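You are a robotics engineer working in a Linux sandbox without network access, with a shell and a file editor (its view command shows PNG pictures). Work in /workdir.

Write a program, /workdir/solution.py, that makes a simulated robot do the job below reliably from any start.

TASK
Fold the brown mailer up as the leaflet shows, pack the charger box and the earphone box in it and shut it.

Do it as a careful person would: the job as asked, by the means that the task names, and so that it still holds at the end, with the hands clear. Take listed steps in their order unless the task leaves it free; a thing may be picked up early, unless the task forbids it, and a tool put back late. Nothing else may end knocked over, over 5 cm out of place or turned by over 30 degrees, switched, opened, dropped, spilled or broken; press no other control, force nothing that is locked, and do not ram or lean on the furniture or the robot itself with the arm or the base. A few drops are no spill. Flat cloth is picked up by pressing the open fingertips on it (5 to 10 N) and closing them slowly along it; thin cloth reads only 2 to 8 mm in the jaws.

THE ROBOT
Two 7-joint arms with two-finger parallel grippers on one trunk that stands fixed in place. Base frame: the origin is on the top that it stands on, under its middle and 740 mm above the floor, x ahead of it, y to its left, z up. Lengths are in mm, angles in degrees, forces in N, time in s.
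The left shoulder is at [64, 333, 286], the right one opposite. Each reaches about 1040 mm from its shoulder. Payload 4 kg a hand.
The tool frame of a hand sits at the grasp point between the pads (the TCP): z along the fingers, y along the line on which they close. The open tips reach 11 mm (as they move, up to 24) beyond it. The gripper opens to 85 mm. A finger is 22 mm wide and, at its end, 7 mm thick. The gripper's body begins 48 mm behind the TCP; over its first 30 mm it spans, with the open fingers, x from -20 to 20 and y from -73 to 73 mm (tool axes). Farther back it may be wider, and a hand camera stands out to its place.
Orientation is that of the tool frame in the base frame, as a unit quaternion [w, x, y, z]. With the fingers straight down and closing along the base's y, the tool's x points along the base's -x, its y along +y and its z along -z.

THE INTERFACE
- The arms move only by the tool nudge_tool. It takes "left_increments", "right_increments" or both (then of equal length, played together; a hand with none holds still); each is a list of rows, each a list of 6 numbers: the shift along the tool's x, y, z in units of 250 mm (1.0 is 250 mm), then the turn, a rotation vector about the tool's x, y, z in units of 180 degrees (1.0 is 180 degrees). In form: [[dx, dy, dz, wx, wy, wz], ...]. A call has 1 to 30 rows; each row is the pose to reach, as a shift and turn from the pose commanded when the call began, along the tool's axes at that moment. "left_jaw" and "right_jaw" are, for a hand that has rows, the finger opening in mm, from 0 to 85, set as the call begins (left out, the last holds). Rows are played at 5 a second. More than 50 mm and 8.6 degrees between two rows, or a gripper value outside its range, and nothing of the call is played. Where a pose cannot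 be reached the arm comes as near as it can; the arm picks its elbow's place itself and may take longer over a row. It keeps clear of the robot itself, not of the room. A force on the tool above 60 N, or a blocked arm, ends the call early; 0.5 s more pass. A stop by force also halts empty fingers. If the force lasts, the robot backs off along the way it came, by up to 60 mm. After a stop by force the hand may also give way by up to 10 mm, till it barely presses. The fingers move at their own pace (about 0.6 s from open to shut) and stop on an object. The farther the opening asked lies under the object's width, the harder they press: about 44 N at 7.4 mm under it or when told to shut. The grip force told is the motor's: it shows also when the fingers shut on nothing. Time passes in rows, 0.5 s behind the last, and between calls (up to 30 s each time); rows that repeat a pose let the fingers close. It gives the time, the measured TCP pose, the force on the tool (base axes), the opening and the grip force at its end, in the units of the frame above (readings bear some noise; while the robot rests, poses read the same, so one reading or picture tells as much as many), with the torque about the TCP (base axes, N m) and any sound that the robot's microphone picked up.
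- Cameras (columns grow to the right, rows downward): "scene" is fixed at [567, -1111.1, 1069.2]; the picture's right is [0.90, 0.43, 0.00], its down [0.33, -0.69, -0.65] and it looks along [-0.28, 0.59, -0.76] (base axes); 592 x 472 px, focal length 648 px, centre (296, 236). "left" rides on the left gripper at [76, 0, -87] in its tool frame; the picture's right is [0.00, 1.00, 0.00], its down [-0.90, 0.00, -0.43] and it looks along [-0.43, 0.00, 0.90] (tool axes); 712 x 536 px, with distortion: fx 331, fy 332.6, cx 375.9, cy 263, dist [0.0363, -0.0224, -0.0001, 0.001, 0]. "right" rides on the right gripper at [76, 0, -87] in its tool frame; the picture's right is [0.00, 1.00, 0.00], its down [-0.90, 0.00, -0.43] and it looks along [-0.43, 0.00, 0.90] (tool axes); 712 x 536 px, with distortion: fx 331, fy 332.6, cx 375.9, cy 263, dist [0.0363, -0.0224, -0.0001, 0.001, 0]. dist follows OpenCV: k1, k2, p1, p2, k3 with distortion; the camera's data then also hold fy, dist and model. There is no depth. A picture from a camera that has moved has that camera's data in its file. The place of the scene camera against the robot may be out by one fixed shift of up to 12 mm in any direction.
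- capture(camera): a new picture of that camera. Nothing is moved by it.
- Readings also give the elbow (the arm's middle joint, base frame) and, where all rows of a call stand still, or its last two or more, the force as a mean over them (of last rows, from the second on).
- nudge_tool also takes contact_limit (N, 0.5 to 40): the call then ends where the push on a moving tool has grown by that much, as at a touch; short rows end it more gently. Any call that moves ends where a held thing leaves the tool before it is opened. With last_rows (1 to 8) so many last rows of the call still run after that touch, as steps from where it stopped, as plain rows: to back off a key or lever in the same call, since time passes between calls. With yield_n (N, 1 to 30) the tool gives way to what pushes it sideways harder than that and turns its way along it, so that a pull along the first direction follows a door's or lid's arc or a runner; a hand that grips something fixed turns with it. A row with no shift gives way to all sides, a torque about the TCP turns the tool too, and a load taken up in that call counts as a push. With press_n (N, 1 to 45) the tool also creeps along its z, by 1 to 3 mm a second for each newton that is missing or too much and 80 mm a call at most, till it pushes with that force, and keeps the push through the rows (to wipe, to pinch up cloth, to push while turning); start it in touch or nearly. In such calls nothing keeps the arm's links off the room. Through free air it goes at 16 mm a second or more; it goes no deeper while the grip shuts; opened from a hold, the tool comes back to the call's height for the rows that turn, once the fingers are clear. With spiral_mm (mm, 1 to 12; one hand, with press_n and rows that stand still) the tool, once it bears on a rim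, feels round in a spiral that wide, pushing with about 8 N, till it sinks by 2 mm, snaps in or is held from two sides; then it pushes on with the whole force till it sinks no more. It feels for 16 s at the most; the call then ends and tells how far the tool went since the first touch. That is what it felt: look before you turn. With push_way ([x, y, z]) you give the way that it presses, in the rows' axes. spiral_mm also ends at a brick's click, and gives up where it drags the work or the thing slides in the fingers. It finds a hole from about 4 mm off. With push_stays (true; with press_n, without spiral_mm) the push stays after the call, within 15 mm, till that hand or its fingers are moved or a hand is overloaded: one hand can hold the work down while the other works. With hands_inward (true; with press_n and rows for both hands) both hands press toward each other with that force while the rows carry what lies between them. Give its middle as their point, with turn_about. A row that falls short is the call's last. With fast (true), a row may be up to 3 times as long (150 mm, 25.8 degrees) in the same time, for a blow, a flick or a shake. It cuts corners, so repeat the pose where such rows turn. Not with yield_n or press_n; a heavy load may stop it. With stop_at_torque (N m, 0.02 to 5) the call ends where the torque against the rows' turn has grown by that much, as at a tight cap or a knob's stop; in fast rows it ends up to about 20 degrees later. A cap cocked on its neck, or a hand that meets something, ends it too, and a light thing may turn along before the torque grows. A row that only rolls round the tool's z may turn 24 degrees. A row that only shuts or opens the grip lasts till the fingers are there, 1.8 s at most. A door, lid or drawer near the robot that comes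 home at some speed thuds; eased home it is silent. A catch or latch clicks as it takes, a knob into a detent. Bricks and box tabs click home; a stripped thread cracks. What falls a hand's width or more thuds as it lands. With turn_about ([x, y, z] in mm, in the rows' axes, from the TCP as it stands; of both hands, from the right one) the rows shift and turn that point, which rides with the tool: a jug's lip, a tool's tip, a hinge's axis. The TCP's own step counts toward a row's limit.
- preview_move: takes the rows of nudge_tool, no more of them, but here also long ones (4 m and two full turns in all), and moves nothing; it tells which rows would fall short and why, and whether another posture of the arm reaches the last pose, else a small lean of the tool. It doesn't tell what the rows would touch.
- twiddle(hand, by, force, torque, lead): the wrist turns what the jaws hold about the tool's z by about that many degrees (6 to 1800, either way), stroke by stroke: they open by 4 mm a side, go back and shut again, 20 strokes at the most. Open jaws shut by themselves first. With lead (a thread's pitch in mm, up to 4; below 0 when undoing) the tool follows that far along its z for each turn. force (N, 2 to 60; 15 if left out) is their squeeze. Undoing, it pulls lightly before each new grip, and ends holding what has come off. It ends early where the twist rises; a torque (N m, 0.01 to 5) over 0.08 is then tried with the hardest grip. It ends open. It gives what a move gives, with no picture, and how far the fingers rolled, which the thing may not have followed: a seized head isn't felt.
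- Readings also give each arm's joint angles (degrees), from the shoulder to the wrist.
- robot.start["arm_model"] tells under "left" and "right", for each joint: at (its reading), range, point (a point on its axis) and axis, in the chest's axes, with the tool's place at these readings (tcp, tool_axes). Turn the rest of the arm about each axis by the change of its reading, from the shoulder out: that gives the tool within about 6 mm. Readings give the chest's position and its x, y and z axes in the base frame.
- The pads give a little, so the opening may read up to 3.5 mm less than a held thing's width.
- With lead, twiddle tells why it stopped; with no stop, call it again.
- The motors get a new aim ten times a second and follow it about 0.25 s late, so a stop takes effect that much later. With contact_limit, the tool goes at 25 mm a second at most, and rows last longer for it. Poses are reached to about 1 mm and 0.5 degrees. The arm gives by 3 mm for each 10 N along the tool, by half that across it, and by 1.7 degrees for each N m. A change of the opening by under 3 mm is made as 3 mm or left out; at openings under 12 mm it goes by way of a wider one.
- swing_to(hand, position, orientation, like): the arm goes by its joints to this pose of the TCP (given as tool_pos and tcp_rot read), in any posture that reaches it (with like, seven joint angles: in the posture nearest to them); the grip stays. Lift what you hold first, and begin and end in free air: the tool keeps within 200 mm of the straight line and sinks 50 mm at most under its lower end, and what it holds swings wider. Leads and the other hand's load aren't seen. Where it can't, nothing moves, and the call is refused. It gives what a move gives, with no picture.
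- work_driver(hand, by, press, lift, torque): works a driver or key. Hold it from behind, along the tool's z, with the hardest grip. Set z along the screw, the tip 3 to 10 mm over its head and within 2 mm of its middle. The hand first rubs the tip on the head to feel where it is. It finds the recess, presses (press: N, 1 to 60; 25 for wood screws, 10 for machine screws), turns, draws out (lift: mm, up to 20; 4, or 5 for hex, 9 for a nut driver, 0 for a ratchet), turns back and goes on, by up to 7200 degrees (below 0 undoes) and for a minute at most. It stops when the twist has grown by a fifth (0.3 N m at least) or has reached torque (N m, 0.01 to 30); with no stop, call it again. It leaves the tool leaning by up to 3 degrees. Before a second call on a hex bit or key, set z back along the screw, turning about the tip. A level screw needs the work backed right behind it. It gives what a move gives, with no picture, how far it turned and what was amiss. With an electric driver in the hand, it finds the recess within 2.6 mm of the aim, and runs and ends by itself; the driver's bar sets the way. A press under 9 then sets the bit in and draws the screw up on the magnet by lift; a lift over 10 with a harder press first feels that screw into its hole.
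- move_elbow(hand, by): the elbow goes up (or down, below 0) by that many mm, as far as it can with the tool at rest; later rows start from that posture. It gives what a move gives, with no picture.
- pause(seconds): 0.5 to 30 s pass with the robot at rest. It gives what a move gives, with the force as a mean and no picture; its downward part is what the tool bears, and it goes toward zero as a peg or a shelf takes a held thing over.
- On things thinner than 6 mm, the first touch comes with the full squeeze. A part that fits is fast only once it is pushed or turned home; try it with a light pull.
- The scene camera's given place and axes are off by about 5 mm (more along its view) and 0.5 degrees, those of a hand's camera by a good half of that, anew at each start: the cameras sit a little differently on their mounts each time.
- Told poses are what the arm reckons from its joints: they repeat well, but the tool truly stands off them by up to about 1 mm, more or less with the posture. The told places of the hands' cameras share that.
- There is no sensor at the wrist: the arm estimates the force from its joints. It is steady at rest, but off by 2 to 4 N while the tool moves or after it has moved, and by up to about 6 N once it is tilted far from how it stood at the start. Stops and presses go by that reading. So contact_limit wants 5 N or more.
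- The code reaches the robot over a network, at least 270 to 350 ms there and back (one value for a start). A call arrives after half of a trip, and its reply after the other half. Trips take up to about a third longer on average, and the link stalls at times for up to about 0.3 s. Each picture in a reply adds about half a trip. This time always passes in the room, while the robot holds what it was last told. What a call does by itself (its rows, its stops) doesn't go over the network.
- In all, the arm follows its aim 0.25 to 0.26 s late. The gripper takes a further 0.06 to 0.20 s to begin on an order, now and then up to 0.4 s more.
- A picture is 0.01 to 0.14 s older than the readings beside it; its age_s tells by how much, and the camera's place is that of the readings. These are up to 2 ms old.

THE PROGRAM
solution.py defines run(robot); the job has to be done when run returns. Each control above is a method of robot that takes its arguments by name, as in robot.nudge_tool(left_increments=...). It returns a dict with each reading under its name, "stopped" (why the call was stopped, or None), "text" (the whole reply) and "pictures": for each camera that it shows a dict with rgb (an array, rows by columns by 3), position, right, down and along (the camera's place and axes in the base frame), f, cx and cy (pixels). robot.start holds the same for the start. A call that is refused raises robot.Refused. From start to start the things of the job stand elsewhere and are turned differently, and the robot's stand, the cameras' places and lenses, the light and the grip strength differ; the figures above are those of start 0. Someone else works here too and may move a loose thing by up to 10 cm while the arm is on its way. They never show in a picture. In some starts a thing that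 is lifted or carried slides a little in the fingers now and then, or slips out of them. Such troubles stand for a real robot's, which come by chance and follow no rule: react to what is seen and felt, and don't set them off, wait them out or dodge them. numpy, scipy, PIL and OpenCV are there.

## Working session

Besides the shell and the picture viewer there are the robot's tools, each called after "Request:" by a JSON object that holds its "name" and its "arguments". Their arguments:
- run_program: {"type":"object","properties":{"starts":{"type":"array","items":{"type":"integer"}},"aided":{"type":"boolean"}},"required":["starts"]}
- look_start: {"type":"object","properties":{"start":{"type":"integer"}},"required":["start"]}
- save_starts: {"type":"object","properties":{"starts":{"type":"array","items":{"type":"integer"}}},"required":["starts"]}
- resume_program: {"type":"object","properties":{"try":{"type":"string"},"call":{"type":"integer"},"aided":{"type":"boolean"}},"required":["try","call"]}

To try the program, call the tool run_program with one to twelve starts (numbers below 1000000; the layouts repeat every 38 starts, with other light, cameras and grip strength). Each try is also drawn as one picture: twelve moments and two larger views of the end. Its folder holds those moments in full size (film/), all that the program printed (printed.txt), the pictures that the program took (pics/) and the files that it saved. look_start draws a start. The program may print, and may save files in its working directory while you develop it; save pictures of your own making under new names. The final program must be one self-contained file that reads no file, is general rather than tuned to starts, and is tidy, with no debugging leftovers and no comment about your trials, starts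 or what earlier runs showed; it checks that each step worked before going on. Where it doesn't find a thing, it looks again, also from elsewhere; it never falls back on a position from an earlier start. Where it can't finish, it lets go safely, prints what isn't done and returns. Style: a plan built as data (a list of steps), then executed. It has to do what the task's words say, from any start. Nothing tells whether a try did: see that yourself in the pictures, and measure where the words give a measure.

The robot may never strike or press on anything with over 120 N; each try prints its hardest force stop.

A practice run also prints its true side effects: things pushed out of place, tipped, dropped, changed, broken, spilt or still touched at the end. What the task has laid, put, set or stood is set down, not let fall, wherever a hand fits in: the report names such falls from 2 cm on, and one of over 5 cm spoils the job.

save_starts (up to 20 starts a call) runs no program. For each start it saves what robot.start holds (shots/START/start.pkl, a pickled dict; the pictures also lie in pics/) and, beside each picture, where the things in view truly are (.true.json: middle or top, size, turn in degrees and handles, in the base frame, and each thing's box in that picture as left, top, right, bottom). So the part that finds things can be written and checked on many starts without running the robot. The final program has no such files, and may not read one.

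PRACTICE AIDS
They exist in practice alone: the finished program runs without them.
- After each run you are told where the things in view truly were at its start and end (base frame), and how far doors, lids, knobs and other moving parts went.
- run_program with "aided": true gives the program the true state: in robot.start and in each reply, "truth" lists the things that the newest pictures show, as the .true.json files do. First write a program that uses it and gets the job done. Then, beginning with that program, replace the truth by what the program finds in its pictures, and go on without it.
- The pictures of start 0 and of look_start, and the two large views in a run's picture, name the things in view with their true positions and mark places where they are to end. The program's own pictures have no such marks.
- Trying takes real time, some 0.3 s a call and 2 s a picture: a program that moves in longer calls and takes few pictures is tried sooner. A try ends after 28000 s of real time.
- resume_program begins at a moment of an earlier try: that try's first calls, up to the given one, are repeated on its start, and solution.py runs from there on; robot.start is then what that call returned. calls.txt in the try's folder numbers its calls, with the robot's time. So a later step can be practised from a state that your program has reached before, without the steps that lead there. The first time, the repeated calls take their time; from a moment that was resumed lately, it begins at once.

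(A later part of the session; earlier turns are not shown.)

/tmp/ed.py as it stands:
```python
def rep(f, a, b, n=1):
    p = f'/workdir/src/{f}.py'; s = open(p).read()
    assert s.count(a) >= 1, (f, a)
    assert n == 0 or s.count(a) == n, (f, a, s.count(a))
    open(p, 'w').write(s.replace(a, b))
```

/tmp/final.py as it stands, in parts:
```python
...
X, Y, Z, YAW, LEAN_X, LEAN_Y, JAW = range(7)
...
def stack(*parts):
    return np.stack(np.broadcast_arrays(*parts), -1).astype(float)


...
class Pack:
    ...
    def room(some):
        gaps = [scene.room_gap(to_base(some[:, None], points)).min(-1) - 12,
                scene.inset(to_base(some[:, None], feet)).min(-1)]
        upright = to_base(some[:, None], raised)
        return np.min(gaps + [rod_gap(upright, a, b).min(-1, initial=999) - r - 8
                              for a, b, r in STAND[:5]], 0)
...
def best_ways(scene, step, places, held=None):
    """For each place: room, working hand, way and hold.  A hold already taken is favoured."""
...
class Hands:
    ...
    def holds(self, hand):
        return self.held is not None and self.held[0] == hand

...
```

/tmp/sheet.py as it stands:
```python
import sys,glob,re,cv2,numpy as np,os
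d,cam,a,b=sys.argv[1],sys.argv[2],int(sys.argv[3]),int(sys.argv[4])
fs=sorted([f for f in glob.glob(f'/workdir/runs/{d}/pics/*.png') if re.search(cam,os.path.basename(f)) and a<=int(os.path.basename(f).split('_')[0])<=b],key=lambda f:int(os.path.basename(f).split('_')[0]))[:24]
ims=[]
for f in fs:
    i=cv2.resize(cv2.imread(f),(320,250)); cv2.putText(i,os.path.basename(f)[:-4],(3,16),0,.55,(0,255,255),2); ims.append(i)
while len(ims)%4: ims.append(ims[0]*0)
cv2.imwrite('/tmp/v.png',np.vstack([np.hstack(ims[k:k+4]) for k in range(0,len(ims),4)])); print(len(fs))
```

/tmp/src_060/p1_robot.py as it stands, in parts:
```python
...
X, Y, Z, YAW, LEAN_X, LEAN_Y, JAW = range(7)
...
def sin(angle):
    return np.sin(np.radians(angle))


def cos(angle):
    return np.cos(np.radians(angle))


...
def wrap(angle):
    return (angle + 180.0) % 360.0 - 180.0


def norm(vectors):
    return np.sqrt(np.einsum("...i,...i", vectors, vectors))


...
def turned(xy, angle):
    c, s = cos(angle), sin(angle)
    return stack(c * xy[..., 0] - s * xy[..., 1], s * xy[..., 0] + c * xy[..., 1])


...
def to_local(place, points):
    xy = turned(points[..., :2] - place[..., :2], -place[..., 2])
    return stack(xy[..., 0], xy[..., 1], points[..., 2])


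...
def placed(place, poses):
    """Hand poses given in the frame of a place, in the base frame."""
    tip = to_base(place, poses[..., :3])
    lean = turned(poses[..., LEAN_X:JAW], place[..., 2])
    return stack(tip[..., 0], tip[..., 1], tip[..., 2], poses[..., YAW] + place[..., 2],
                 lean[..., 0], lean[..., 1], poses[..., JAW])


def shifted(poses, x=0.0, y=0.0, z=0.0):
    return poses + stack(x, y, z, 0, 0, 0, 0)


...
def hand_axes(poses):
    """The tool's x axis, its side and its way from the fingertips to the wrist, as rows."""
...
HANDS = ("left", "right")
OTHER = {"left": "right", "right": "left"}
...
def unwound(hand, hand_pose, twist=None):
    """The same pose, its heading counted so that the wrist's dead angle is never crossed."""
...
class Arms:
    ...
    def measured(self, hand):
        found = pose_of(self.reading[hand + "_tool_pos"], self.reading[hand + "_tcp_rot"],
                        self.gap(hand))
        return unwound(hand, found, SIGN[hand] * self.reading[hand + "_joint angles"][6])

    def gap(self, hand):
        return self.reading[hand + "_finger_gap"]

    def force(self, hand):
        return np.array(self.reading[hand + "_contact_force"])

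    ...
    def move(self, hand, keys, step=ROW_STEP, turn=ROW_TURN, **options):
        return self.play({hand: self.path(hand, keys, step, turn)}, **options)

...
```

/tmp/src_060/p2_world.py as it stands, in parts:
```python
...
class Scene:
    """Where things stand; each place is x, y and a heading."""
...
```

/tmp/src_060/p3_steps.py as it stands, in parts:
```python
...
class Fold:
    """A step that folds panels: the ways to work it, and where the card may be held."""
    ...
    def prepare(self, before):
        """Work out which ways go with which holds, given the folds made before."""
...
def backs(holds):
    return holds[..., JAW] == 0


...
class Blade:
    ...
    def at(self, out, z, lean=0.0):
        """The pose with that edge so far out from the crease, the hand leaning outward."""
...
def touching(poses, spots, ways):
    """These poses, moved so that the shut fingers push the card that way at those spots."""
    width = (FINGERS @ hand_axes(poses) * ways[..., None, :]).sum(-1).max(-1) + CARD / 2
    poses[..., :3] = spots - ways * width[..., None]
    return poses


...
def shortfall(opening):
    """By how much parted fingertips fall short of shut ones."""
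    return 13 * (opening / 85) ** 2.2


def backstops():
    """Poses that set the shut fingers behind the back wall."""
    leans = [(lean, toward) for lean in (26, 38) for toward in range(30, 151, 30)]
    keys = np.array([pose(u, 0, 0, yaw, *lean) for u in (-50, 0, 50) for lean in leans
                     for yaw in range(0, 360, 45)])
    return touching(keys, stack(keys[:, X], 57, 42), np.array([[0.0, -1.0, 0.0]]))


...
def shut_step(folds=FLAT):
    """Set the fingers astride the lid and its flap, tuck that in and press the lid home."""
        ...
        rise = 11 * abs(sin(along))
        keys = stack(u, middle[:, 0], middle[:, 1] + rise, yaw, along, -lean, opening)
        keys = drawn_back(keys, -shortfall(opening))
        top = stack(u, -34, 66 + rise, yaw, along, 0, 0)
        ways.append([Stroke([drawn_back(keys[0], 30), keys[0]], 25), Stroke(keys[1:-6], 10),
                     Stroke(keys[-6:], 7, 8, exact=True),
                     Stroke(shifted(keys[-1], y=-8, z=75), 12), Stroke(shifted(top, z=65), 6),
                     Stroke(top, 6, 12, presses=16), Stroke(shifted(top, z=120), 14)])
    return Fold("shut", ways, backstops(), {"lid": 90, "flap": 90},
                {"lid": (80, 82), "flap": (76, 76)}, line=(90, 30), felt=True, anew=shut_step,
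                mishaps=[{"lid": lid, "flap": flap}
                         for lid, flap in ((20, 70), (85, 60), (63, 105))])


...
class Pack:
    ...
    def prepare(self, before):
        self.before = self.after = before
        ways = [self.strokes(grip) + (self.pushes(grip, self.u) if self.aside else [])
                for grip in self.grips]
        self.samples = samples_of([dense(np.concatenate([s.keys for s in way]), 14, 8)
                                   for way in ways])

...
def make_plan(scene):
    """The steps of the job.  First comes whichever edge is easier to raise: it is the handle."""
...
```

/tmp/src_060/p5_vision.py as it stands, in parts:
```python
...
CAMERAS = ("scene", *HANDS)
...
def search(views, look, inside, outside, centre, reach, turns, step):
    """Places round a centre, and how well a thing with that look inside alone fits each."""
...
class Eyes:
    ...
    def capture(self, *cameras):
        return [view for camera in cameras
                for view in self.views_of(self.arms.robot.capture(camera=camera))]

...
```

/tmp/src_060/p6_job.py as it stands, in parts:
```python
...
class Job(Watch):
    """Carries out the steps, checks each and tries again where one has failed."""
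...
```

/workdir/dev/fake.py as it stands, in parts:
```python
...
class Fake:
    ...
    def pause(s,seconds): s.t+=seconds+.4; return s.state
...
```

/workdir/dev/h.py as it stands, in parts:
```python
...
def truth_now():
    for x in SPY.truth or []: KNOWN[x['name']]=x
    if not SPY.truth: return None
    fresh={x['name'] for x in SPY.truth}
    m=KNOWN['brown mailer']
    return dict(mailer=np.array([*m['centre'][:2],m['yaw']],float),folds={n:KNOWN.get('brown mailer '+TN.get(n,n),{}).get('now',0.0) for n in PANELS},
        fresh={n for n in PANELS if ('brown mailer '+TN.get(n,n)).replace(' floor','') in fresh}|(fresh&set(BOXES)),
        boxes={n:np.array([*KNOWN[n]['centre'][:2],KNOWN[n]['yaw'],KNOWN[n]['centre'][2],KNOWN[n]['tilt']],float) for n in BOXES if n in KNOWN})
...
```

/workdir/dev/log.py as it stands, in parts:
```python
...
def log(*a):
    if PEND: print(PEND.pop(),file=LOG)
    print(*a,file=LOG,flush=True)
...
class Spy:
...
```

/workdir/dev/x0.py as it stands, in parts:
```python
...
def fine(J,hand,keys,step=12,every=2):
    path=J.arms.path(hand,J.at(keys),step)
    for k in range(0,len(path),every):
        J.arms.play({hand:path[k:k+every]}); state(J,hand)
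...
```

```bash
cd /workdir; python3 /tmp/sheet.py 060_start294 "left|right" 416 600; cat runs/060_start294/calls.txt | tail -125 | awk '{printf "%s:%s:%s ",$1,$2,substr($4,1,3)}'; ps aux | grep fake | head -3; cat /tmp/dry/31.txt | head
```

```text
19
402:942.8:nud 403:947.7:nud 404:949.6:nud 405:949.9:cap 406:950.5:cap 407:955.9:nud 408:957.4:mov 409:960.1:nud 410:962.7:nud 411:963.0:cap 412:963.5:cap 413:964.0:cap 414:965.8:nud 415:970.6:nud 416:972.9:nud 417:974.4:nud 418:975.4:nud 419:976.5:nud 420:977.5:nud 421:979.0:nud 422:987.8:pau 423:989.0:nud 424:990.8:nud 425:992.2:nud 426:995.2:nud 427:996.4:nud 428:997.6:nud 429:1010.5:pau 430:1013.3:nud 431:1017.0:nud 432:1017.4:cap 433:1017.8:cap 434:1023.5:nud 435:1025.5:mov 436:1025.9:cap 437:1026.4:cap 438:1026.9:cap 439:1029.4:nud 440:1032.2:nud 441:1034.9:nud 442:1035.9:nud 443:1044.7:pau 444:1046.9:nud 445:1048.6:nud 446:1051.7:nud 447:1052.9:nud 448:1054.1:nud 449:1066.9:pau 450:1069.7:nud 451:1073.3:nud 452:1073.6:cap 453:1074.1:cap 454:1079.5:nud 455:1081.0:mov 456:1081.3:cap 457:1081.8:cap 458:1082.2:cap 459:1084.7:nud 460:1088.5:nud 461:1091.1:nud 462:1092.1:nud 463:1093.1:nud 464:1094.1:nud 465:1103.0:pau 466:1105.2:nud 467:1106.4:nud 468:1109.4:nud 469:1110.6:nud 470:1111.8:nud 471:1124.7:pau 472:1127.5:nud 473:1131.0:nud 474:1131.4:cap 475:1131.8:cap 476:1137.2:nud 477:1137.5:cap 478:1138.0:cap 479:1138.5:cap 480:1141.0:nud 481:1144.1:nud 482:1146.7:nud 483:1147.8:nud 484:1148.8:nud 485:1157.6:pau 486:1159.8:nud 487:1161.0:nud 488:1164.0:nud 489:1165.2:nud 490:1166.5:nud 491:1179.3:pau 492:1182.1:nud 493:1185.6:nud 494:1186.0:cap 495:1186.4:cap 496:1189.6:nud 497:1193.1:nud 498:1195.7:nud 499:1197.7:nud 500:1202.5:nud 501:1202.8:cap 502:1203.3:cap 503:1203.8:cap 504:1206.2:nud 505:1209.3:nud 506:1212.0:nud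 507:1213.0:nud 508:1214.0:nud 509:1215.0:nud 510:1223.8:pau 511:1226.1:nud 512:1227.8:nud 513:1230.8:nud 514:1232.0:nud 515:1233.2:nud 516:1234.4:nud 517:1235.6:nud 518:1248.5:pau 519:1251.3:nud 520:1255.0:nud 521:1255.3:cap 522:1255.8:cap 523:1258.8:nud 524:1261.1:nud 525:1263.8:swi 526:1266.3:nud agent    19668  0.0  0.1   5260  4208 ?        S    19:12   0:00 sh -c for k in 2 3 4 17 23 32 1 8 9 10 15 18 19 20 24 25 26 27 30 31 33 34 35 37; do SEED=1 OMP_NUM_THREADS=1 OPENBLAS_NUM_THREADS=1 nice -n 19 python3 /tmp/fake_060.py $k blind > /tmp/dry/$k.txt 2>&1; done
agent    20655  0.0  0.0   4320  2660 ?        S    20:04   0:00 grep fake
  13  101 == front wall
  13  103    parks charger box left [  0.   0.   5. 180.   0.   0.  74.] [ 106.5  737.1 -150. ]
  38  104    in hand [0. 0. 0. 0. 0. 0. 0.] [0. 0. 0. 0. 0. 0. 0.] 0.0
  43  104  room 24.6 left hold [  0.  25.   3. 120. -15.  26.  44.] way [  32. -140.   -1.  -90.    0.    0.    0.]
  61  104  work
  69  104    edge beyond 0.0 [0. 0. 0.]
  78  104    short 0.0
  95  104    view left [322.5 239.7 144.9  30.   21.2  21.2   0. ] 2s
  96  104 == flap
  96  104    drag right [  0.  -56.5  26.    0.    0.    0.   34. ] [280. 120.   0.]
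```

View /tmp/v.png

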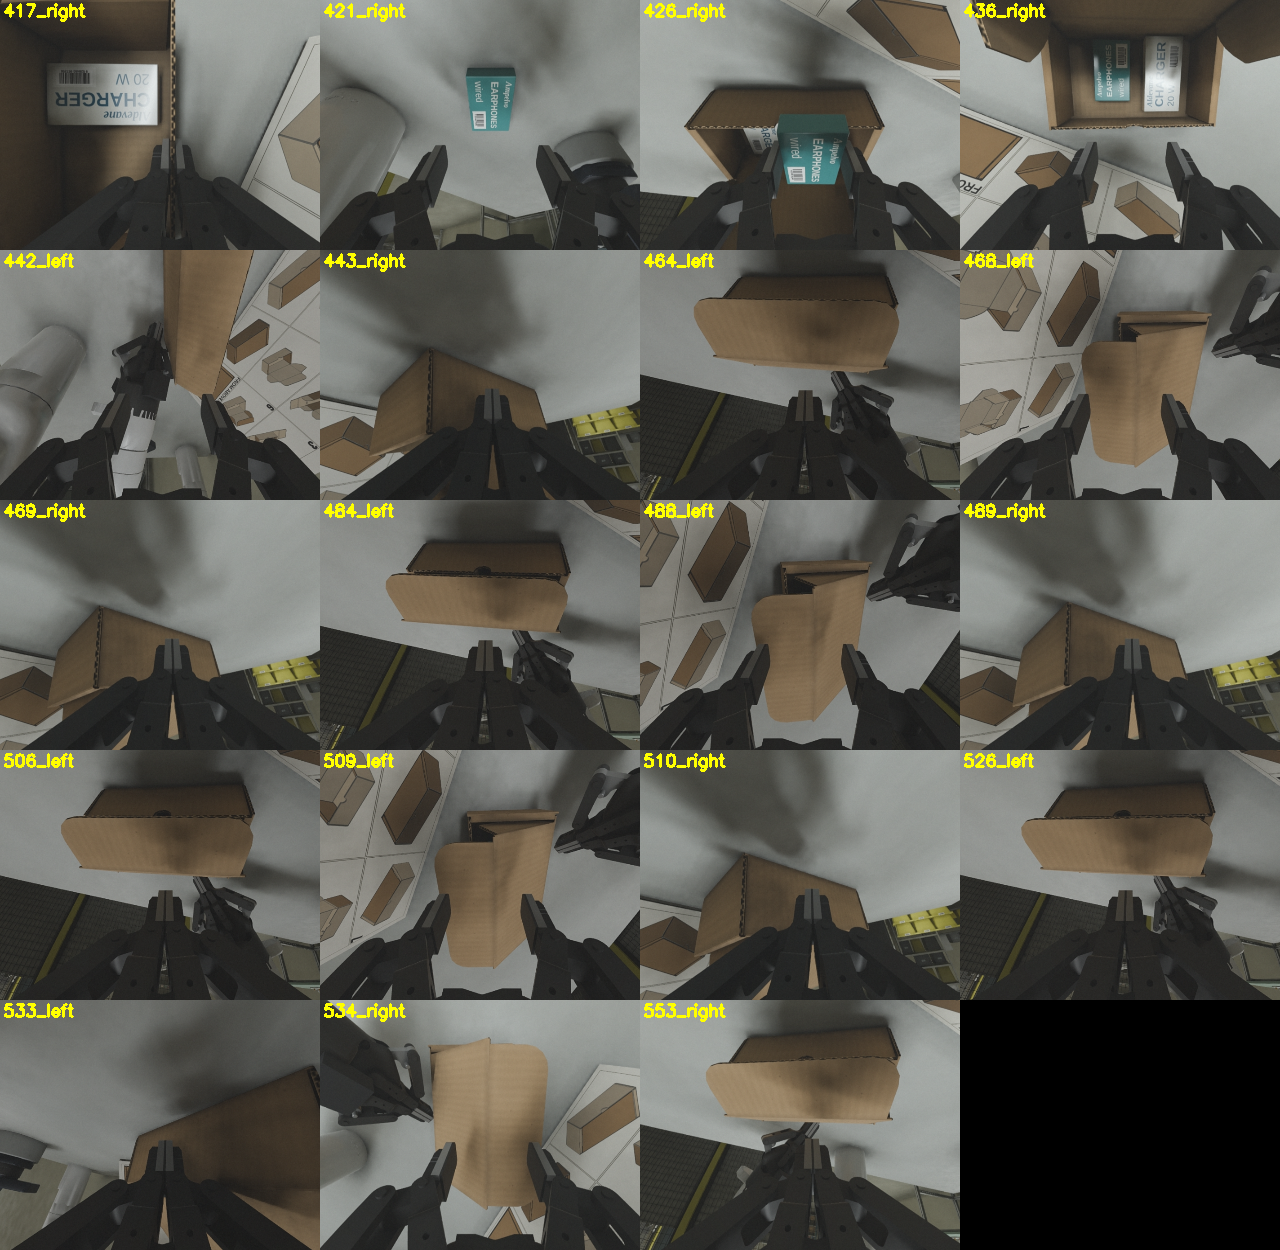

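```bash
cd /workdir; pkill -f fake_060; cat > dev/x8.py <<'E'

def case(robot,layout=28):
    global SPY,JOB
    SPY=Spy(robot); J=JOB=Job(SPY); L=_pk.load(open('/workdir/dev/lay.pkl','rb'))[layout]
    [SPY.capture(camera=x) for x in CAMERAS]; SPY.pause(seconds=0.5); T=truth_now()
    sc=J.scene; sc.table,sc.leaflet,sc.mailer=L['table'],L['leaflet'],T['mailer']
    steps=make_plan(Scene(sc.table,sc.leaflet,L['brown mailer'])); step=steps[-1]; sc.folds=dict(step.before)
    loc={h:placed(np.array([0,0,-sc.mailer[2]]),shifted(J.arms.measured(h),*-sc.mailer[:2])) for h in HANDS}
    hand=max(HANDS,key=lambda h:loc[h][Z]); d=lambda a,b: norm(np.r_[(a-b)[:3],wrap((a-b)[3]),(a-b)[4:6]])
    way=min(range(len(step.ways)),key=lambda k:d(step.ways[k][0].keys[0],loc[hand])); hold=min(step.holds,key=lambda p:d(p,loc[OTHER[hand]]))
    J.arms.told[OTHER[hand]][JAW]=0; J.held=OTHER[hand],hold; J.anchor=unwound(OTHER[hand],J.at(hold))
    log('true',T['mailer'],T['folds'],'\nhand',hand,list(itertools.product((-40, 0, 40), (-14, 0, 14), (0, 180)))[way],loc[hand]-step.ways[way][0].keys[0],'hold',hold,loc[OTHER[hand]]-hold)
    return J,hand,step,way,loc[hand]-step.ways[way][0].keys[0]
def state(J,hand,tag=''):
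    T=truth_now(); m=J.arms.measured(hand); f=turned(J.arms.force(hand),-T['mailer'][2]); F=T['folds']
    ax=hand_axes(m); g=J.arms.gap(hand); tips=[to_local(T['mailer'],m[:3]+ax[2]*shortfall(g)+s*ax[1]*g/2) for s in (1,-1)]; tips.sort(key=lambda p:p[1])
    L=F['lid']+F['back wall']-90; tot=L+F['flap']
    cr=np.array([56.5-109.5*sin(L),64.4+109.5*cos(L)]); tip=cr+56*np.array([-sin(tot),cos(tot)])
    log('      ',tag,'M',to_local(J.scene.mailer,np.r_[T['mailer'][:2],0])[:2],'%.1f'%wrap(T['mailer'][2]-J.scene.mailer[2]),'front',tips[0][1:],'rear',tips[1][1:],'g%.0f'%g,'f',f,round(J.arms.force(hand)[2],1),'L=%.1f T=%.1f F=%.1f'%(L,F['flap'],F['front wall']),'flap tip',tip)
def run(robot):
    J,hand,step,way,err=case(robot); w=step.ways[way]
    J.scene.mailer=J.scene.mailer+np.r_[turned(err[:2],J.scene.mailer[2]),0]
    J.arms.move(hand,J.at(w[0].keys),25); state(J,hand)
    fine(J,hand,w[1].keys,10,2); log('closing')
    fine(J,hand,w[2].keys,7,2)
E
dev/mk.sh dev/na.py dev/h.py dev/x0.py dev/x8.py; grep -n "def backstops" -A14 src/p3_steps.py;  grep -n "def on_lid" -A8 src/p3_steps.py
```

```text
398:def backstops():
399-    """Poses that set the shut fingers behind the back wall."""
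400-    leans = [(lean, toward) for lean in (26, 38) for toward in range(30, 151, 30)]
401-    keys = np.array([pose(u, 0, 0, yaw, *lean) for u in (-50, 0, 50) for lean in leans
402-                     for yaw in range(0, 360, 45)])
403-    return touching(keys, stack(keys[:, X], 57, 42), np.array([[0.0, -1.0, 0.0]]))
404-
405-
406-def on_lid(lid, radius):
407-    """The v and z of the lid's outer face at that distance from its crease."""
408-    return stack(56.5 - radius * sin(lid) + CARD / 2 * cos(lid),
409-                 64.4 + radius * cos(lid) + CARD / 2 * sin(lid))
410-
411-
412-def shut_step(folds=FLAT):
406:def on_lid(lid, radius):
407-    """The v and z of the lid's outer face at that distance from its crease."""
408-    return stack(56.5 - radius * sin(lid) + CARD / 2 * cos(lid),
409-                 64.4 + radius * cos(lid) + CARD / 2 * sin(lid))
410-
411-
412-def shut_step(folds=FLAT):
413-    """Set the fingers astride the lid and its flap, tuck that in and press the lid home."""
414-    opening, lid, flap = 60.0, min(folds["lid"], 48), max(folds["flap"], 45)
```

Request:
{"name": "resume_program", "arguments": {"try": "060_start294", "call": 410, "aided": true}}

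```text
start 294: the program ran to its end; ended at 998 s after 21 calls; force stops 0; side effects: ml box lid is still touched; picture: runs/061_start294/film.png
truly, at the start (base frame, mm): brown mailer middle [252.0, 456.0, 2.0], turned -158.0 degrees; charger box middle [513.0, 698.0, 10.0], turned 25.0 degrees; brown mailer inside top [254.0, 452.0, 3.0], turned -158.0 degrees; earphone box middle [99.0, 165.0, 9.0], turned -177.0 degrees; mailer leaflet middle [462.0, 71.0, 133.0], turned -144.0 degrees; brown mailer tuck flap middle [348.0, 217.0, 2.0], turned to -0.0 degrees (shut 90.0, open 0.0); brown mailer left outer wall middle [373.0, 504.0, 2.0], turned to -0.0 degrees (shut 90.0, open 0.0); brown mailer left wall top middle [405.0, 517.0, 2.0], turned to 0.0 degrees (shut 90.0, open 0.0); brown mailer left inner wall middle [437.0, 530.0, 2.0], turned to 0.0 degrees (shut 90.0, open 0.0); brown mailer left back ear middle [396.0, 420.0, 2.0], turned to 0.0 degrees (shut 90.0, open 0.0); brown mailer left front ear middle [331.0, 581.0, 2.0], turned to -0.0 degrees (shut 90.0, open 0.0); brown mailer lid middle [317.0, 294.0, 2.0], turned to -0.0 degrees (shut 90.0, open 0.0); brown mailer right lid wing middle [215.0, 252.0, 2.0], turned to 0.0 degrees (shut 90.0, open 0.0); brown mailer back wall middle [285.0, 374.0, 2.0], turned to -0.0 degrees (shut 90.0, open 0.0); brown mailer left lid wing middle [419.0, 335.0, 2.0], turned to 0.0 degrees (shut 90.0, open 0.0); brown mailer front wall middle [219.0, 537.0, 2.0], turned to 0.0 degrees (shut 90.0, open 0.0)
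truly, at the end (base frame, mm): brown mailer middle [360.0, 279.0, 2.0], turned 60.0 degrees; brown mailer lid middle [360.0, 279.0, 67.0], turned to 86.5 degrees (shut 90.0, open 0.0); brown mailer left back ear middle [286.0, 212.0, 31.0], turned to 89.5 degrees (shut 90.0, open 0.0); brown mailer left wall top middle [313.0, 196.0, 64.0], turned to 92.9 degrees (shut 90.0, open 0.0); brown mailer tuck flap middle [426.0, 241.0, 51.0], turned to 42.3 degrees (shut 90.0, open 0.0); brown mailer back wall middle [312.0, 307.0, 33.0], turned to 91.2 degrees (shut 90.0, open 0.0); brown mailer left lid wing middle [318.0, 203.0, 43.0], turned to 90.4 degrees (shut 90.0, open 0.0); brown mailer left outer wall middle [311.0, 193.0, 33.0], turned to 89.6 degrees (shut 90.0, open 0.0); brown mailer right lid wing middle [404.0, 354.0, 43.0], turned to 90.0 degrees (shut 90.0, open 0.0); brown mailer right wall top middle [407.0, 362.0, 64.0], turned to 93.1 degrees (shut 90.0, open 0.0); brown mailer right outer wall middle [409.0, 364.0, 33.0], turned to 89.6 degrees (shut 90.0, open 0.0); mailer leaflet middle [462.0, 71.0, 133.0], turned -144.0 degrees
truly, parts that move: brown mailer tuck flap turns from 90 (shut) to 0 (open) degrees: -0 at the start, -0 to 104.5 on the way, 42.3 at the end; brown mailer left outer wall turns from 90 (shut) to 0 (open) degrees: -0 at the start, -0 to 90.1 on the way, 89.6 at the end; brown mailer left wall top turns from 90 (shut) to 0 (open) degrees: 0 at the start, -1.1 to 98.5 on the way, 92.9 at the end; brown mailer left inner wall turns from 90 (shut) to 0 (open) degrees: 0 at the start, 0 to 109.3 on the way, 86.5 at the end; brown mailer left back ear turns from 90 (shut) to 0 (open) degrees: 0 at the start, -52 to 162.8 on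 the way, 89.5 at the end; brown mailer left front ear turns from 90 (shut) to 0 (open) degrees: -0 at the start, -36.5 to 153.9 on the way, 89.5 at the end; brown mailer lid turns from 90 (shut) to 0 (open) degrees: -0 at the start, -3.4 to 86.5 on the way, 86.5 at the end; brown mailer right lid wing turns from 90 (shut) to 0 (open) degrees: 0 at the start, 0 to 153.6 on the way, 90 at the end
```

```bash
cd /workdir; cp /tmp/final_060.py solution.py; grep -v "^  #" runs/061_start294/log.txt | cut -c1-420
```

```text
true [361. 280.  60.] {'floor': 0.0, 'front wall': 90.0, 'back wall': 89.5, 'lid': -0.8, 'flap': 42.5, 'left front ear': 89.5, 'left back ear': 89.5, 'left wing': 90.5, 'left outer wall': 89.6, 'left wall top': 93.2, 'left inner wall': 86.2, 'right front ear': 0.0, 'right back ear': 0.0, 'right wing': 90.1, 'right outer wall': 0.0, 'right wall top': 93.3, 'right inner wall': 0.0} 
hand left (-40, 14, 0) [-1.6 -0.3 -1.  -0.5 -0.4 -0.2  0.1] hold [-50.   72.9  42.  135.  -32.9  19.    0. ] [ 0.4  2.2 -0.2  0.2 -0.2  0.2  0. ]
        M [1.6 0.3] 0.0 front [ 49.3 227.5] rear [108.8 219.3] g60 f [0.5 1.2] -0.3 L=-1.3 T=42.5 F=90.0 flap tip [ 22.1 216. ]
        M [1.6 0.3] 0.0 front [ 35.3 213.7] rear [ 94.8 205.5] g60 f [1.2 0.5] 0.1 L=-1.0 T=42.5 F=90.0 flap tip [ 21.3 215.8]
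        M [1.6 0.3] 0.0 front [ 20.4 201.8] rear [ 79.9 193.4] g60 f [-0.7  1. ] 2.1 L=4.9 T=49.2 F=90.0 flap tip [  1.8 206.3]
        M [1.6 0.3] 0.0 front [  6.7 192.1] rear [ 66.2 183.7] g60 f [-0.   1.5] 1.5 L=9.1 T=59.0 F=90.0 flap tip [-12.8 193.4]
        M [1.6 0.3] 0.0 front [ -6.4 180.7] rear [ 53.1 172.3] g60 f [1.4 0.5] 2.2 L=14.6 T=67.6 F=90.0 flap tip [-26.6 178. ]
        M [1.6 0.3] 0.0 front [-18.8 167.5] rear [ 40.7 158.9] g60 f [1.  0.9] 2.5 L=21.1 T=75.5 F=90.0 flap tip [-38.5 160.1]
        M [1.6 0.3] 0.0 front [-26.5 154. ] rear [ 33.3 145.4] g60 f [0.9 0.9] 3.0 L=26.6 T=84.7 F=90.0 flap tip [-44.7 142. ]
        M [1.6 0.3] 0.0 front [-32.6 141.6] rear [ 27.2 132.8] g60 f [ 1.3 -0.3] 4.0 L=32.4 T=91.6 F=90.0 flap tip [-48.6 125.5]
        M [2.  7.5] 0.0 front [-44.1 127.2] rear [ 15.8 118.6] g60 f [ 0.5 -1.6] 3.1 L=41.3 T=90.5 F=90.0 flap tip [-57.5 109.3]
        M [1.5 8.4] 0.0 front [-48.3 109.5] rear [ 12.8 105.8] g61 f [ 1.3 -2.3] 4.0 L=49.6 T=96.7 F=90.0 flap tip [-58.   88.8]
        M [1.5 8.4] 0.0 front [-48.9  95. ] rear [13.5 97.7] g62 f [ 0.8 -3.6] 7.6 L=56.7 T=104.5 F=90.0 flap tip [-53.1  71.5]
closing
        M [1.5 8.4] 0.0 front [-52.   82.9] rear [ 9.5 95.5] g63 f [ 2.5 -0.9] 13.5 L=60.1 T=104.0 F=89.7 flap tip [-53.8  65.1]
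        M [1.5 8.4] 0.0 front [-54.5  81.1] rear [ 8.4 95. ] g64 f [0.9 4.1] 23.6 L=60.5 T=101.7 F=87.6 flap tip [-55.9  65. ]
        M [1.8 3.9] 0.0 front [-56.3  84.1] rear [ 7.5 94.4] g65 f [0.5 7. ] 31.6 L=60.9 T=98.4 F=85.2 flap tip [-59.   65.3]
        M [0.2 0.7] 0.0 front [-59.4  71.6] rear [ 0.2 72.8] g60 f [1.7 0.5] 7.2 L=86.4 T=52.2 F=89.7 flap tip [-89.8  29.3]
        M [0.2 0.7] 0.0 front [-61.1  75.6] rear [-0.  71.4] g61 f [2.1 5.7] 19.3 L=87.7 T=42.3 F=90.6 flap tip [-95.8  32.8]
```

```bash
cd /workdir; grep -n "def touching" -B2 -A22 src/p3_steps.py; grep -n "TIP_CORNERS\|^TIP\b\|^TIP =" src/*.py | head; python3 - <<'E'
import glob,re,numpy as np
for f in sorted(glob.glob('/workdir/runs/05[1267]_*/log.txt')):
    t=open(f).read()
    if '== shut' not in t: continue
    t=t[t.index('== shut'):]
    m=re.search(r' room [-\d.]+ (\w+) hold \[(.*?)\] way \[(.*?)\]',t)
    if not m or ' work' not in t: continue
    w=t[t.index(' work'):].split('\n')[1:5]
    P=[re.search(r'M(-?\d+),(-?\d+),\d+ y(-?\d+).*?T=(\d+)',l) for l in w[:3]]
    if not all(P): continue
    P=np.array([[float(x) for x in p.groups()] for p in P]); a=np.radians(P[0,2]); d=P[1,:2]-P[0,:2]
    err=re.findall(r'err \[(.*?)\]',t[:t.index(' work')])[-1]
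    print(f[14:26],m[1][0],np.array(m[2].split(),float)[[0,1,3,4,5]].tolist(),'way u',m[3].split()[0],'back %.1f'%(d@[-np.sin(a),np.cos(a)]),'dyaw',P[1,2]-P[0,2],'T',P[1,3],'err',err,'tries',t.count(' work'))
E
```

```text
277-
278-
279:def touching(poses, spots, ways):
280-    """These poses, moved so that the shut fingers push the card that way at those spots."""
281-    width = (FINGERS @ hand_axes(poses) * ways[..., None, :]).sum(-1).max(-1) + CARD / 2
282-    poses[..., :3] = spots - ways * width[..., None]
283-    return poses
284-
285-
286-def swing_step(name, radius, height, dwell, goal, spare):
287-    """Push an ear or a wing round its upright crease."""
288-    hinge = PANELS[name].hinge
289-    s, e = np.sign(hinge[X]), -1 if "front" in name else 1
290-    turn = np.r_[0, 0, np.arange(30, 150, 20), 162]
291-    radius = np.interp(turn, (0, 90), (radius + 7, radius))
292-    push = stack(-s * sin(turn), -e * cos(turn), 0)
293-    spot = stack(hinge[X] + s * radius * cos(turn), e * (56.5 - radius * sin(turn)), height)
294-    spot[0] -= 34 * push[0]
295-    out, along = 90 - 90 * s, -90 * e
296-    swing = lambda share: np.interp(turn, (20, 150), (out, out + share * wrap(along - out)))
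297-    leans = [(0, 0), (18, out), (18, 90), (18, -90), (20, swing(1)), (28, swing(1))]
298-    arcs = [pose(0 * turn, 0, 0, yaw, lean, toward)
299-            for yaw in range(0, 360, 45) for lean, toward in leans]
300-    arcs += [pose(0, 0, 0, swing(roll) + yaw, np.interp(turn, (30, 110), leans), swing(share))
301-             for leans in ((30, 24), (38, 26), (45, 32)) for share in (0.75, 1)
src/p1_robot.py:133:TIP = 24.0                                  # from the TCP to the closed fingertips
051_start160 l [-50.0, 69.6, 270.0, -32.9, 19.0] way u -41.5 back 4.5 dyaw 0.0 T 114.0 err -1.  -0.   0.2 tries 1
051_start161 r [50.0, 67.2, 0.0, 19.0, 32.9] way u 40. back 2.9 dyaw 1.0 T 116.0 err  0.7 -0.3  0.4 tries 2
051_start166 r [50.0, 69.6, 90.0, 32.9, 19.0] way u 40. back 2.7 dyaw 0.0 T 117.0 err 0.1 0.1 0.7 tries 1
051_start167 r [50.0, 68.4, 90.0, 19.0, 32.9] way u 41.5 back 3.0 dyaw 0.0 T 112.0 err  1.  -0.3 -0.3 tries 1
051_start168 r [50.0, 69.6, 270.0, 32.9, 19.0] way u 41.5 back 3.1 dyaw 0.0 T 115.0 err -1.2 -0.8 -0.4 tries 1
051_start169 r [50.0, 69.6, 90.0, 32.9, 19.0] way u 40. back 2.7 dyaw 1.0 T 116.0 err -1.   0.1  0.4 tries 1
051_start170 r [50.0, 68.4, 90.0, 19.0, 32.9] way u 41.5 back 4.0 dyaw 1.0 T 111.0 err  1.3  0.7 -0.  tries 1
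052_start172 r [50.0, 69.6, 90.0, 32.9, 19.0] way u 40. back 4.1 dyaw 1.0 T 115.0 err -1.3 -0.7  0.1 tries 1
052_start173 l [-50.0, 69.6, 90.0, -32.9, 19.0] way u -41.5 back 2.1 dyaw -1.0 T 115.0 err 0.6 0.4 0.1 tries 1
052_start174 r [50.0, 68.4, 90.0, 19.0, 32.9] way u 41.5 back 3.0 dyaw 1.0 T 111.0 err  0.9 -1.4  0.4 tries 1
052_start176 r [50.0, 68.4, 90.0, 19.0, 32.9] way u 41.5 back 4.0 dyaw 1.0 T 109.0 err  0.5 -0.6  0.4 tries 1
052_start177 r [50.0, 69.6, 90.0, 32.9, 19.0] way u 40. back 0.0 dyaw 0.0 T 39.0 err -0.   0.9  0.  tries 1
052_start178 r [50.0, 69.6, 90.0, 32.9, 19.0] way u 40. back 2.2 dyaw 1.0 T 115.0 err 0.8 0.2 0.1 tries 2
052_start179 l [-50.0, 68.4, 90.0, -19.0, 32.9] way u -41.5 back 2.8 dyaw -1.0 T 112.0 err  0.1  0.3 -0.6 tries 4
052_start180 l [50.0, 69.6, 90.0, 32.9, 19.0] way u 40. back 2.8 dyaw 1.0 T 116.0 err -1.   0.7 -0.2 tries 1
052_start182 r [50.0, 69.6, 90.0, 32.9, 19.0] way u 40. back 3.4 dyaw 0.0 T 117.0 err -0.7  0.  -0.1 tries 1
052_start183 r [50.0, 69.6, 90.0, 32.9, 19.0] way u 40. back 4.1 dyaw 1.0 T 114.0 err  0.9  0.8 -0.3 tries 1
056_start185 r [50.0, 69.6, 90.0, 32.9, 19.0] way u 40. back 2.7 dyaw 1.0 T 117.0 err 0.5 0.3 0.6 tries 5
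056_start186 l [-50.0, 69.6, 90.0, -32.9, 19.0] way u -40. back 2.7 dyaw 0.0 T 116.0 err -1.3  1.   0.9 tries 1
056_start187 r [50.0, 69.6, 90.0, 32.9, 19.0] way u 40. back 2.4 dyaw 1.0 T 116.0 err  1.6 -0.4 -0.  tries 1
056_start189 r [50.0, 69.6, 90.0, 32.9, 19.0] way u 40. back 2.1 dyaw -1.0 T 114.0 err  1.6  0.5 -0.6 tries 1
056_start191 r [50.0, 69.6, 90.0, 32.9, 19.0] way u 40. back 2.7 dyaw 1.0 T 116.0 err 0.5 0.3 0.4 tries 1
056_start193 r [50.0, 69.6, 90.0, 32.9, 19.0] way u 40. back 3.4 dyaw 0.0 T 113.0 err -0.3  0.3 -0.7 tries 1
056_start199 r [50.0, 69.6, 90.0, 32.9, 19.0] way u 40. back 1.9 dyaw 0.0 T 116.0 err  0.9  0.4 -0.2 tries 1
056_start209 r [50.0, 69.6, 90.0, 32.9, 19.0] way u 40. back 4.1 dyaw 0.0 T 116.0 err -0.2  0.1 -0.3 tries 1
056_start210 r [50.0, 69.6, 90.0, 32.9, 19.0] way u 40. back 2.8 dyaw 0.0 T 114.0 err -0.1 -1.1 -0.4 tries 1
057_start185 r [50.0, 69.6, 90.0, 32.9, 19.0] way u 40. back 2.7 dyaw 1.0 T 119.0 err 0.7 0.3 0.4 tries 1
```

```bash
cd /workdir; cat > /tmp/t3.py <<'E'
import sys,pickle
for f in ('p1_robot','p2_world','p3_steps','p4_planner'): exec(compile(open(f'{sys.argv[1]}/{f}.py').read(),f,'exec'))
np.set_printoptions(precision=1,suppress=True,linewidth=200)
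L=pickle.load(open('/workdir/dev/lay.pkl','rb'))[28]; sc=Scene(L['table'],L['leaflet'],L['brown mailer']); st=make_plan(sc)[-1]
print(len(st.holds),all(backs(h) for h in st.holds),st.fits.min(),st.fits.mean(),st.awkward.mean())
P=np.array([[361,280,60.],[240,-120,30],[280,-320,45],[320,-320,75],[240,200,-45]])
for s in (st,None):
    if s is None: f={**st.before,'lid':54}; s=shut_step(f); s.prepare(f)
    sc.folds=s.before; b=best_ways(sc,s,P); print(b[:,0],[s.holds[int(k)][[0,1,3]].round(1).tolist() for k in b[:,3]])
E
python3 - <<'E'
exec(open('/tmp/ed.py').read())
rep('p3_steps','''def backstops():
    """Poses that set the shut fingers behind the back wall."""''','''def backstops(v):
    """Poses that set the shut fingers behind the back wall; cornerwise they need less room."""''')
rep('p3_steps','''    return touching(keys, stack(keys[:, X], 57, 42), np.array([[0.0, -1.0, 0.0]]))''','''    spots = stack(keys[:, X], v - 3 * np.abs(sin(2 * keys[:, YAW])), 42)
    return touching(keys, spots, np.array([[0.0, -1.0, 0.0]]))''')
rep('p3_steps','''    return Fold("shut", ways, backstops(), {''','''    stops = backstops(56 if lid < 20 else 54)       # any play there lets the flap miss the tray
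    return Fold("shut", ways, stops, {''')
E
grep -n "def backs(" -A3 src/p3_steps.py; python3 /tmp/t3.py /tmp/src_060 & python3 /tmp/t3.py src > /tmp/t3.out; wait; cat /tmp/t3.out; python3 dev/final.py /workdir/solution.py && python3 -m py_compile solution.py; diff /tmp/final_060.py solution.py
```

```text
101:def backs(holds):
102-    return holds[..., JAW] == 0
103-
104-
44 True -407.27090211662784 -120.83311903007251 5.45681275244333
[  17.6  -39.  -107.4 -157.3   26.4] [[-50.0, 72.9, 135.0], [-50.0, 67.2, 0.0], [-50.0, 67.2, 0.0], [-50.0, 67.2, 0.0], [50.0, 69.6, 90.0]]
[  24.4  -39.  -120.2 -168.2   28.5] [[0.0, 72.9, 45.0], [-50.0, 69.5, 90.0], [-50.0, 69.5, 90.0], [-50.0, 69.5, 90.0], [-50.0, 69.7, 135.0]]
38 True -422.22426240259114 -127.83191263659533 5.470024000895611
[  14.6  -39.  -107.4 -157.3   26.3] [[50.0, 68.6, 90.0], [-50.0, 66.2, 0.0], [-50.0, 66.2, 0.0], [-50.0, 66.2, 0.0], [50.0, 68.6, 90.0]]
[  22.8  -39.  -120.2 -168.2   28.4] [[50.0, 66.6, 90.0], [-50.0, 66.5, 90.0], [-50.0, 66.5, 90.0], [-50.0, 66.5, 90.0], [-50.0, 65.4, 90.0]]
once: ['run']
2690 lines
927,928c927,928
< def backstops():
<     """Poses that set the shut fingers behind the back wall."""
---
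> def backstops(v):
>     """Poses that set the shut fingers behind the back wall; cornerwise they need less room."""
932c932,933
<     return touching(keys, stack(keys[:, X], 57, 42), np.array([[0.0, -1.0, 0.0]]))
---
>     spots = stack(keys[:, X], v - 3 * np.abs(sin(2 * keys[:, YAW])), 42)
>     return touching(keys, spots, np.array([[0.0, -1.0, 0.0]]))
966c967,968
<     return Fold("shut", ways, backstops(), {"lid": 90, "flap": 90},
---
>     stops = backstops(56 if lid < 20 else 54)       # any play there lets the flap miss the tray
>     return Fold("shut", ways, stops, {"lid": 90, "flap": 90},
```

```bash
cd /workdir; python3 -m py_compile solution.py && wc solution.py; diff /tmp/final_060.py solution.py
```

```text
  2689  15692 128979 solution.py
927,928c927,928
< def backstops():
<     """Poses that set the shut fingers behind the back wall."""
---
> def backstops(v):
>     """Poses that set the shut fingers behind the back wall; cornerwise they need less room."""
932c932,933
<     return touching(keys, stack(keys[:, X], 57, 42), np.array([[0.0, -1.0, 0.0]]))
---
>     spots = stack(keys[:, X], v - 3 * np.abs(sin(2 * keys[:, YAW])), 42)
>     return touching(keys, spots, np.array([[0.0, -1.0, 0.0]]))
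966c967,968
<     return Fold("shut", ways, backstops(), {"lid": 90, "flap": 90},
---
>     stops = backstops(56 if lid < 20 else 54)       # any play there lets the flap miss the tray
>     return Fold("shut", ways, stops, {"lid": 90, "flap": 90},
```

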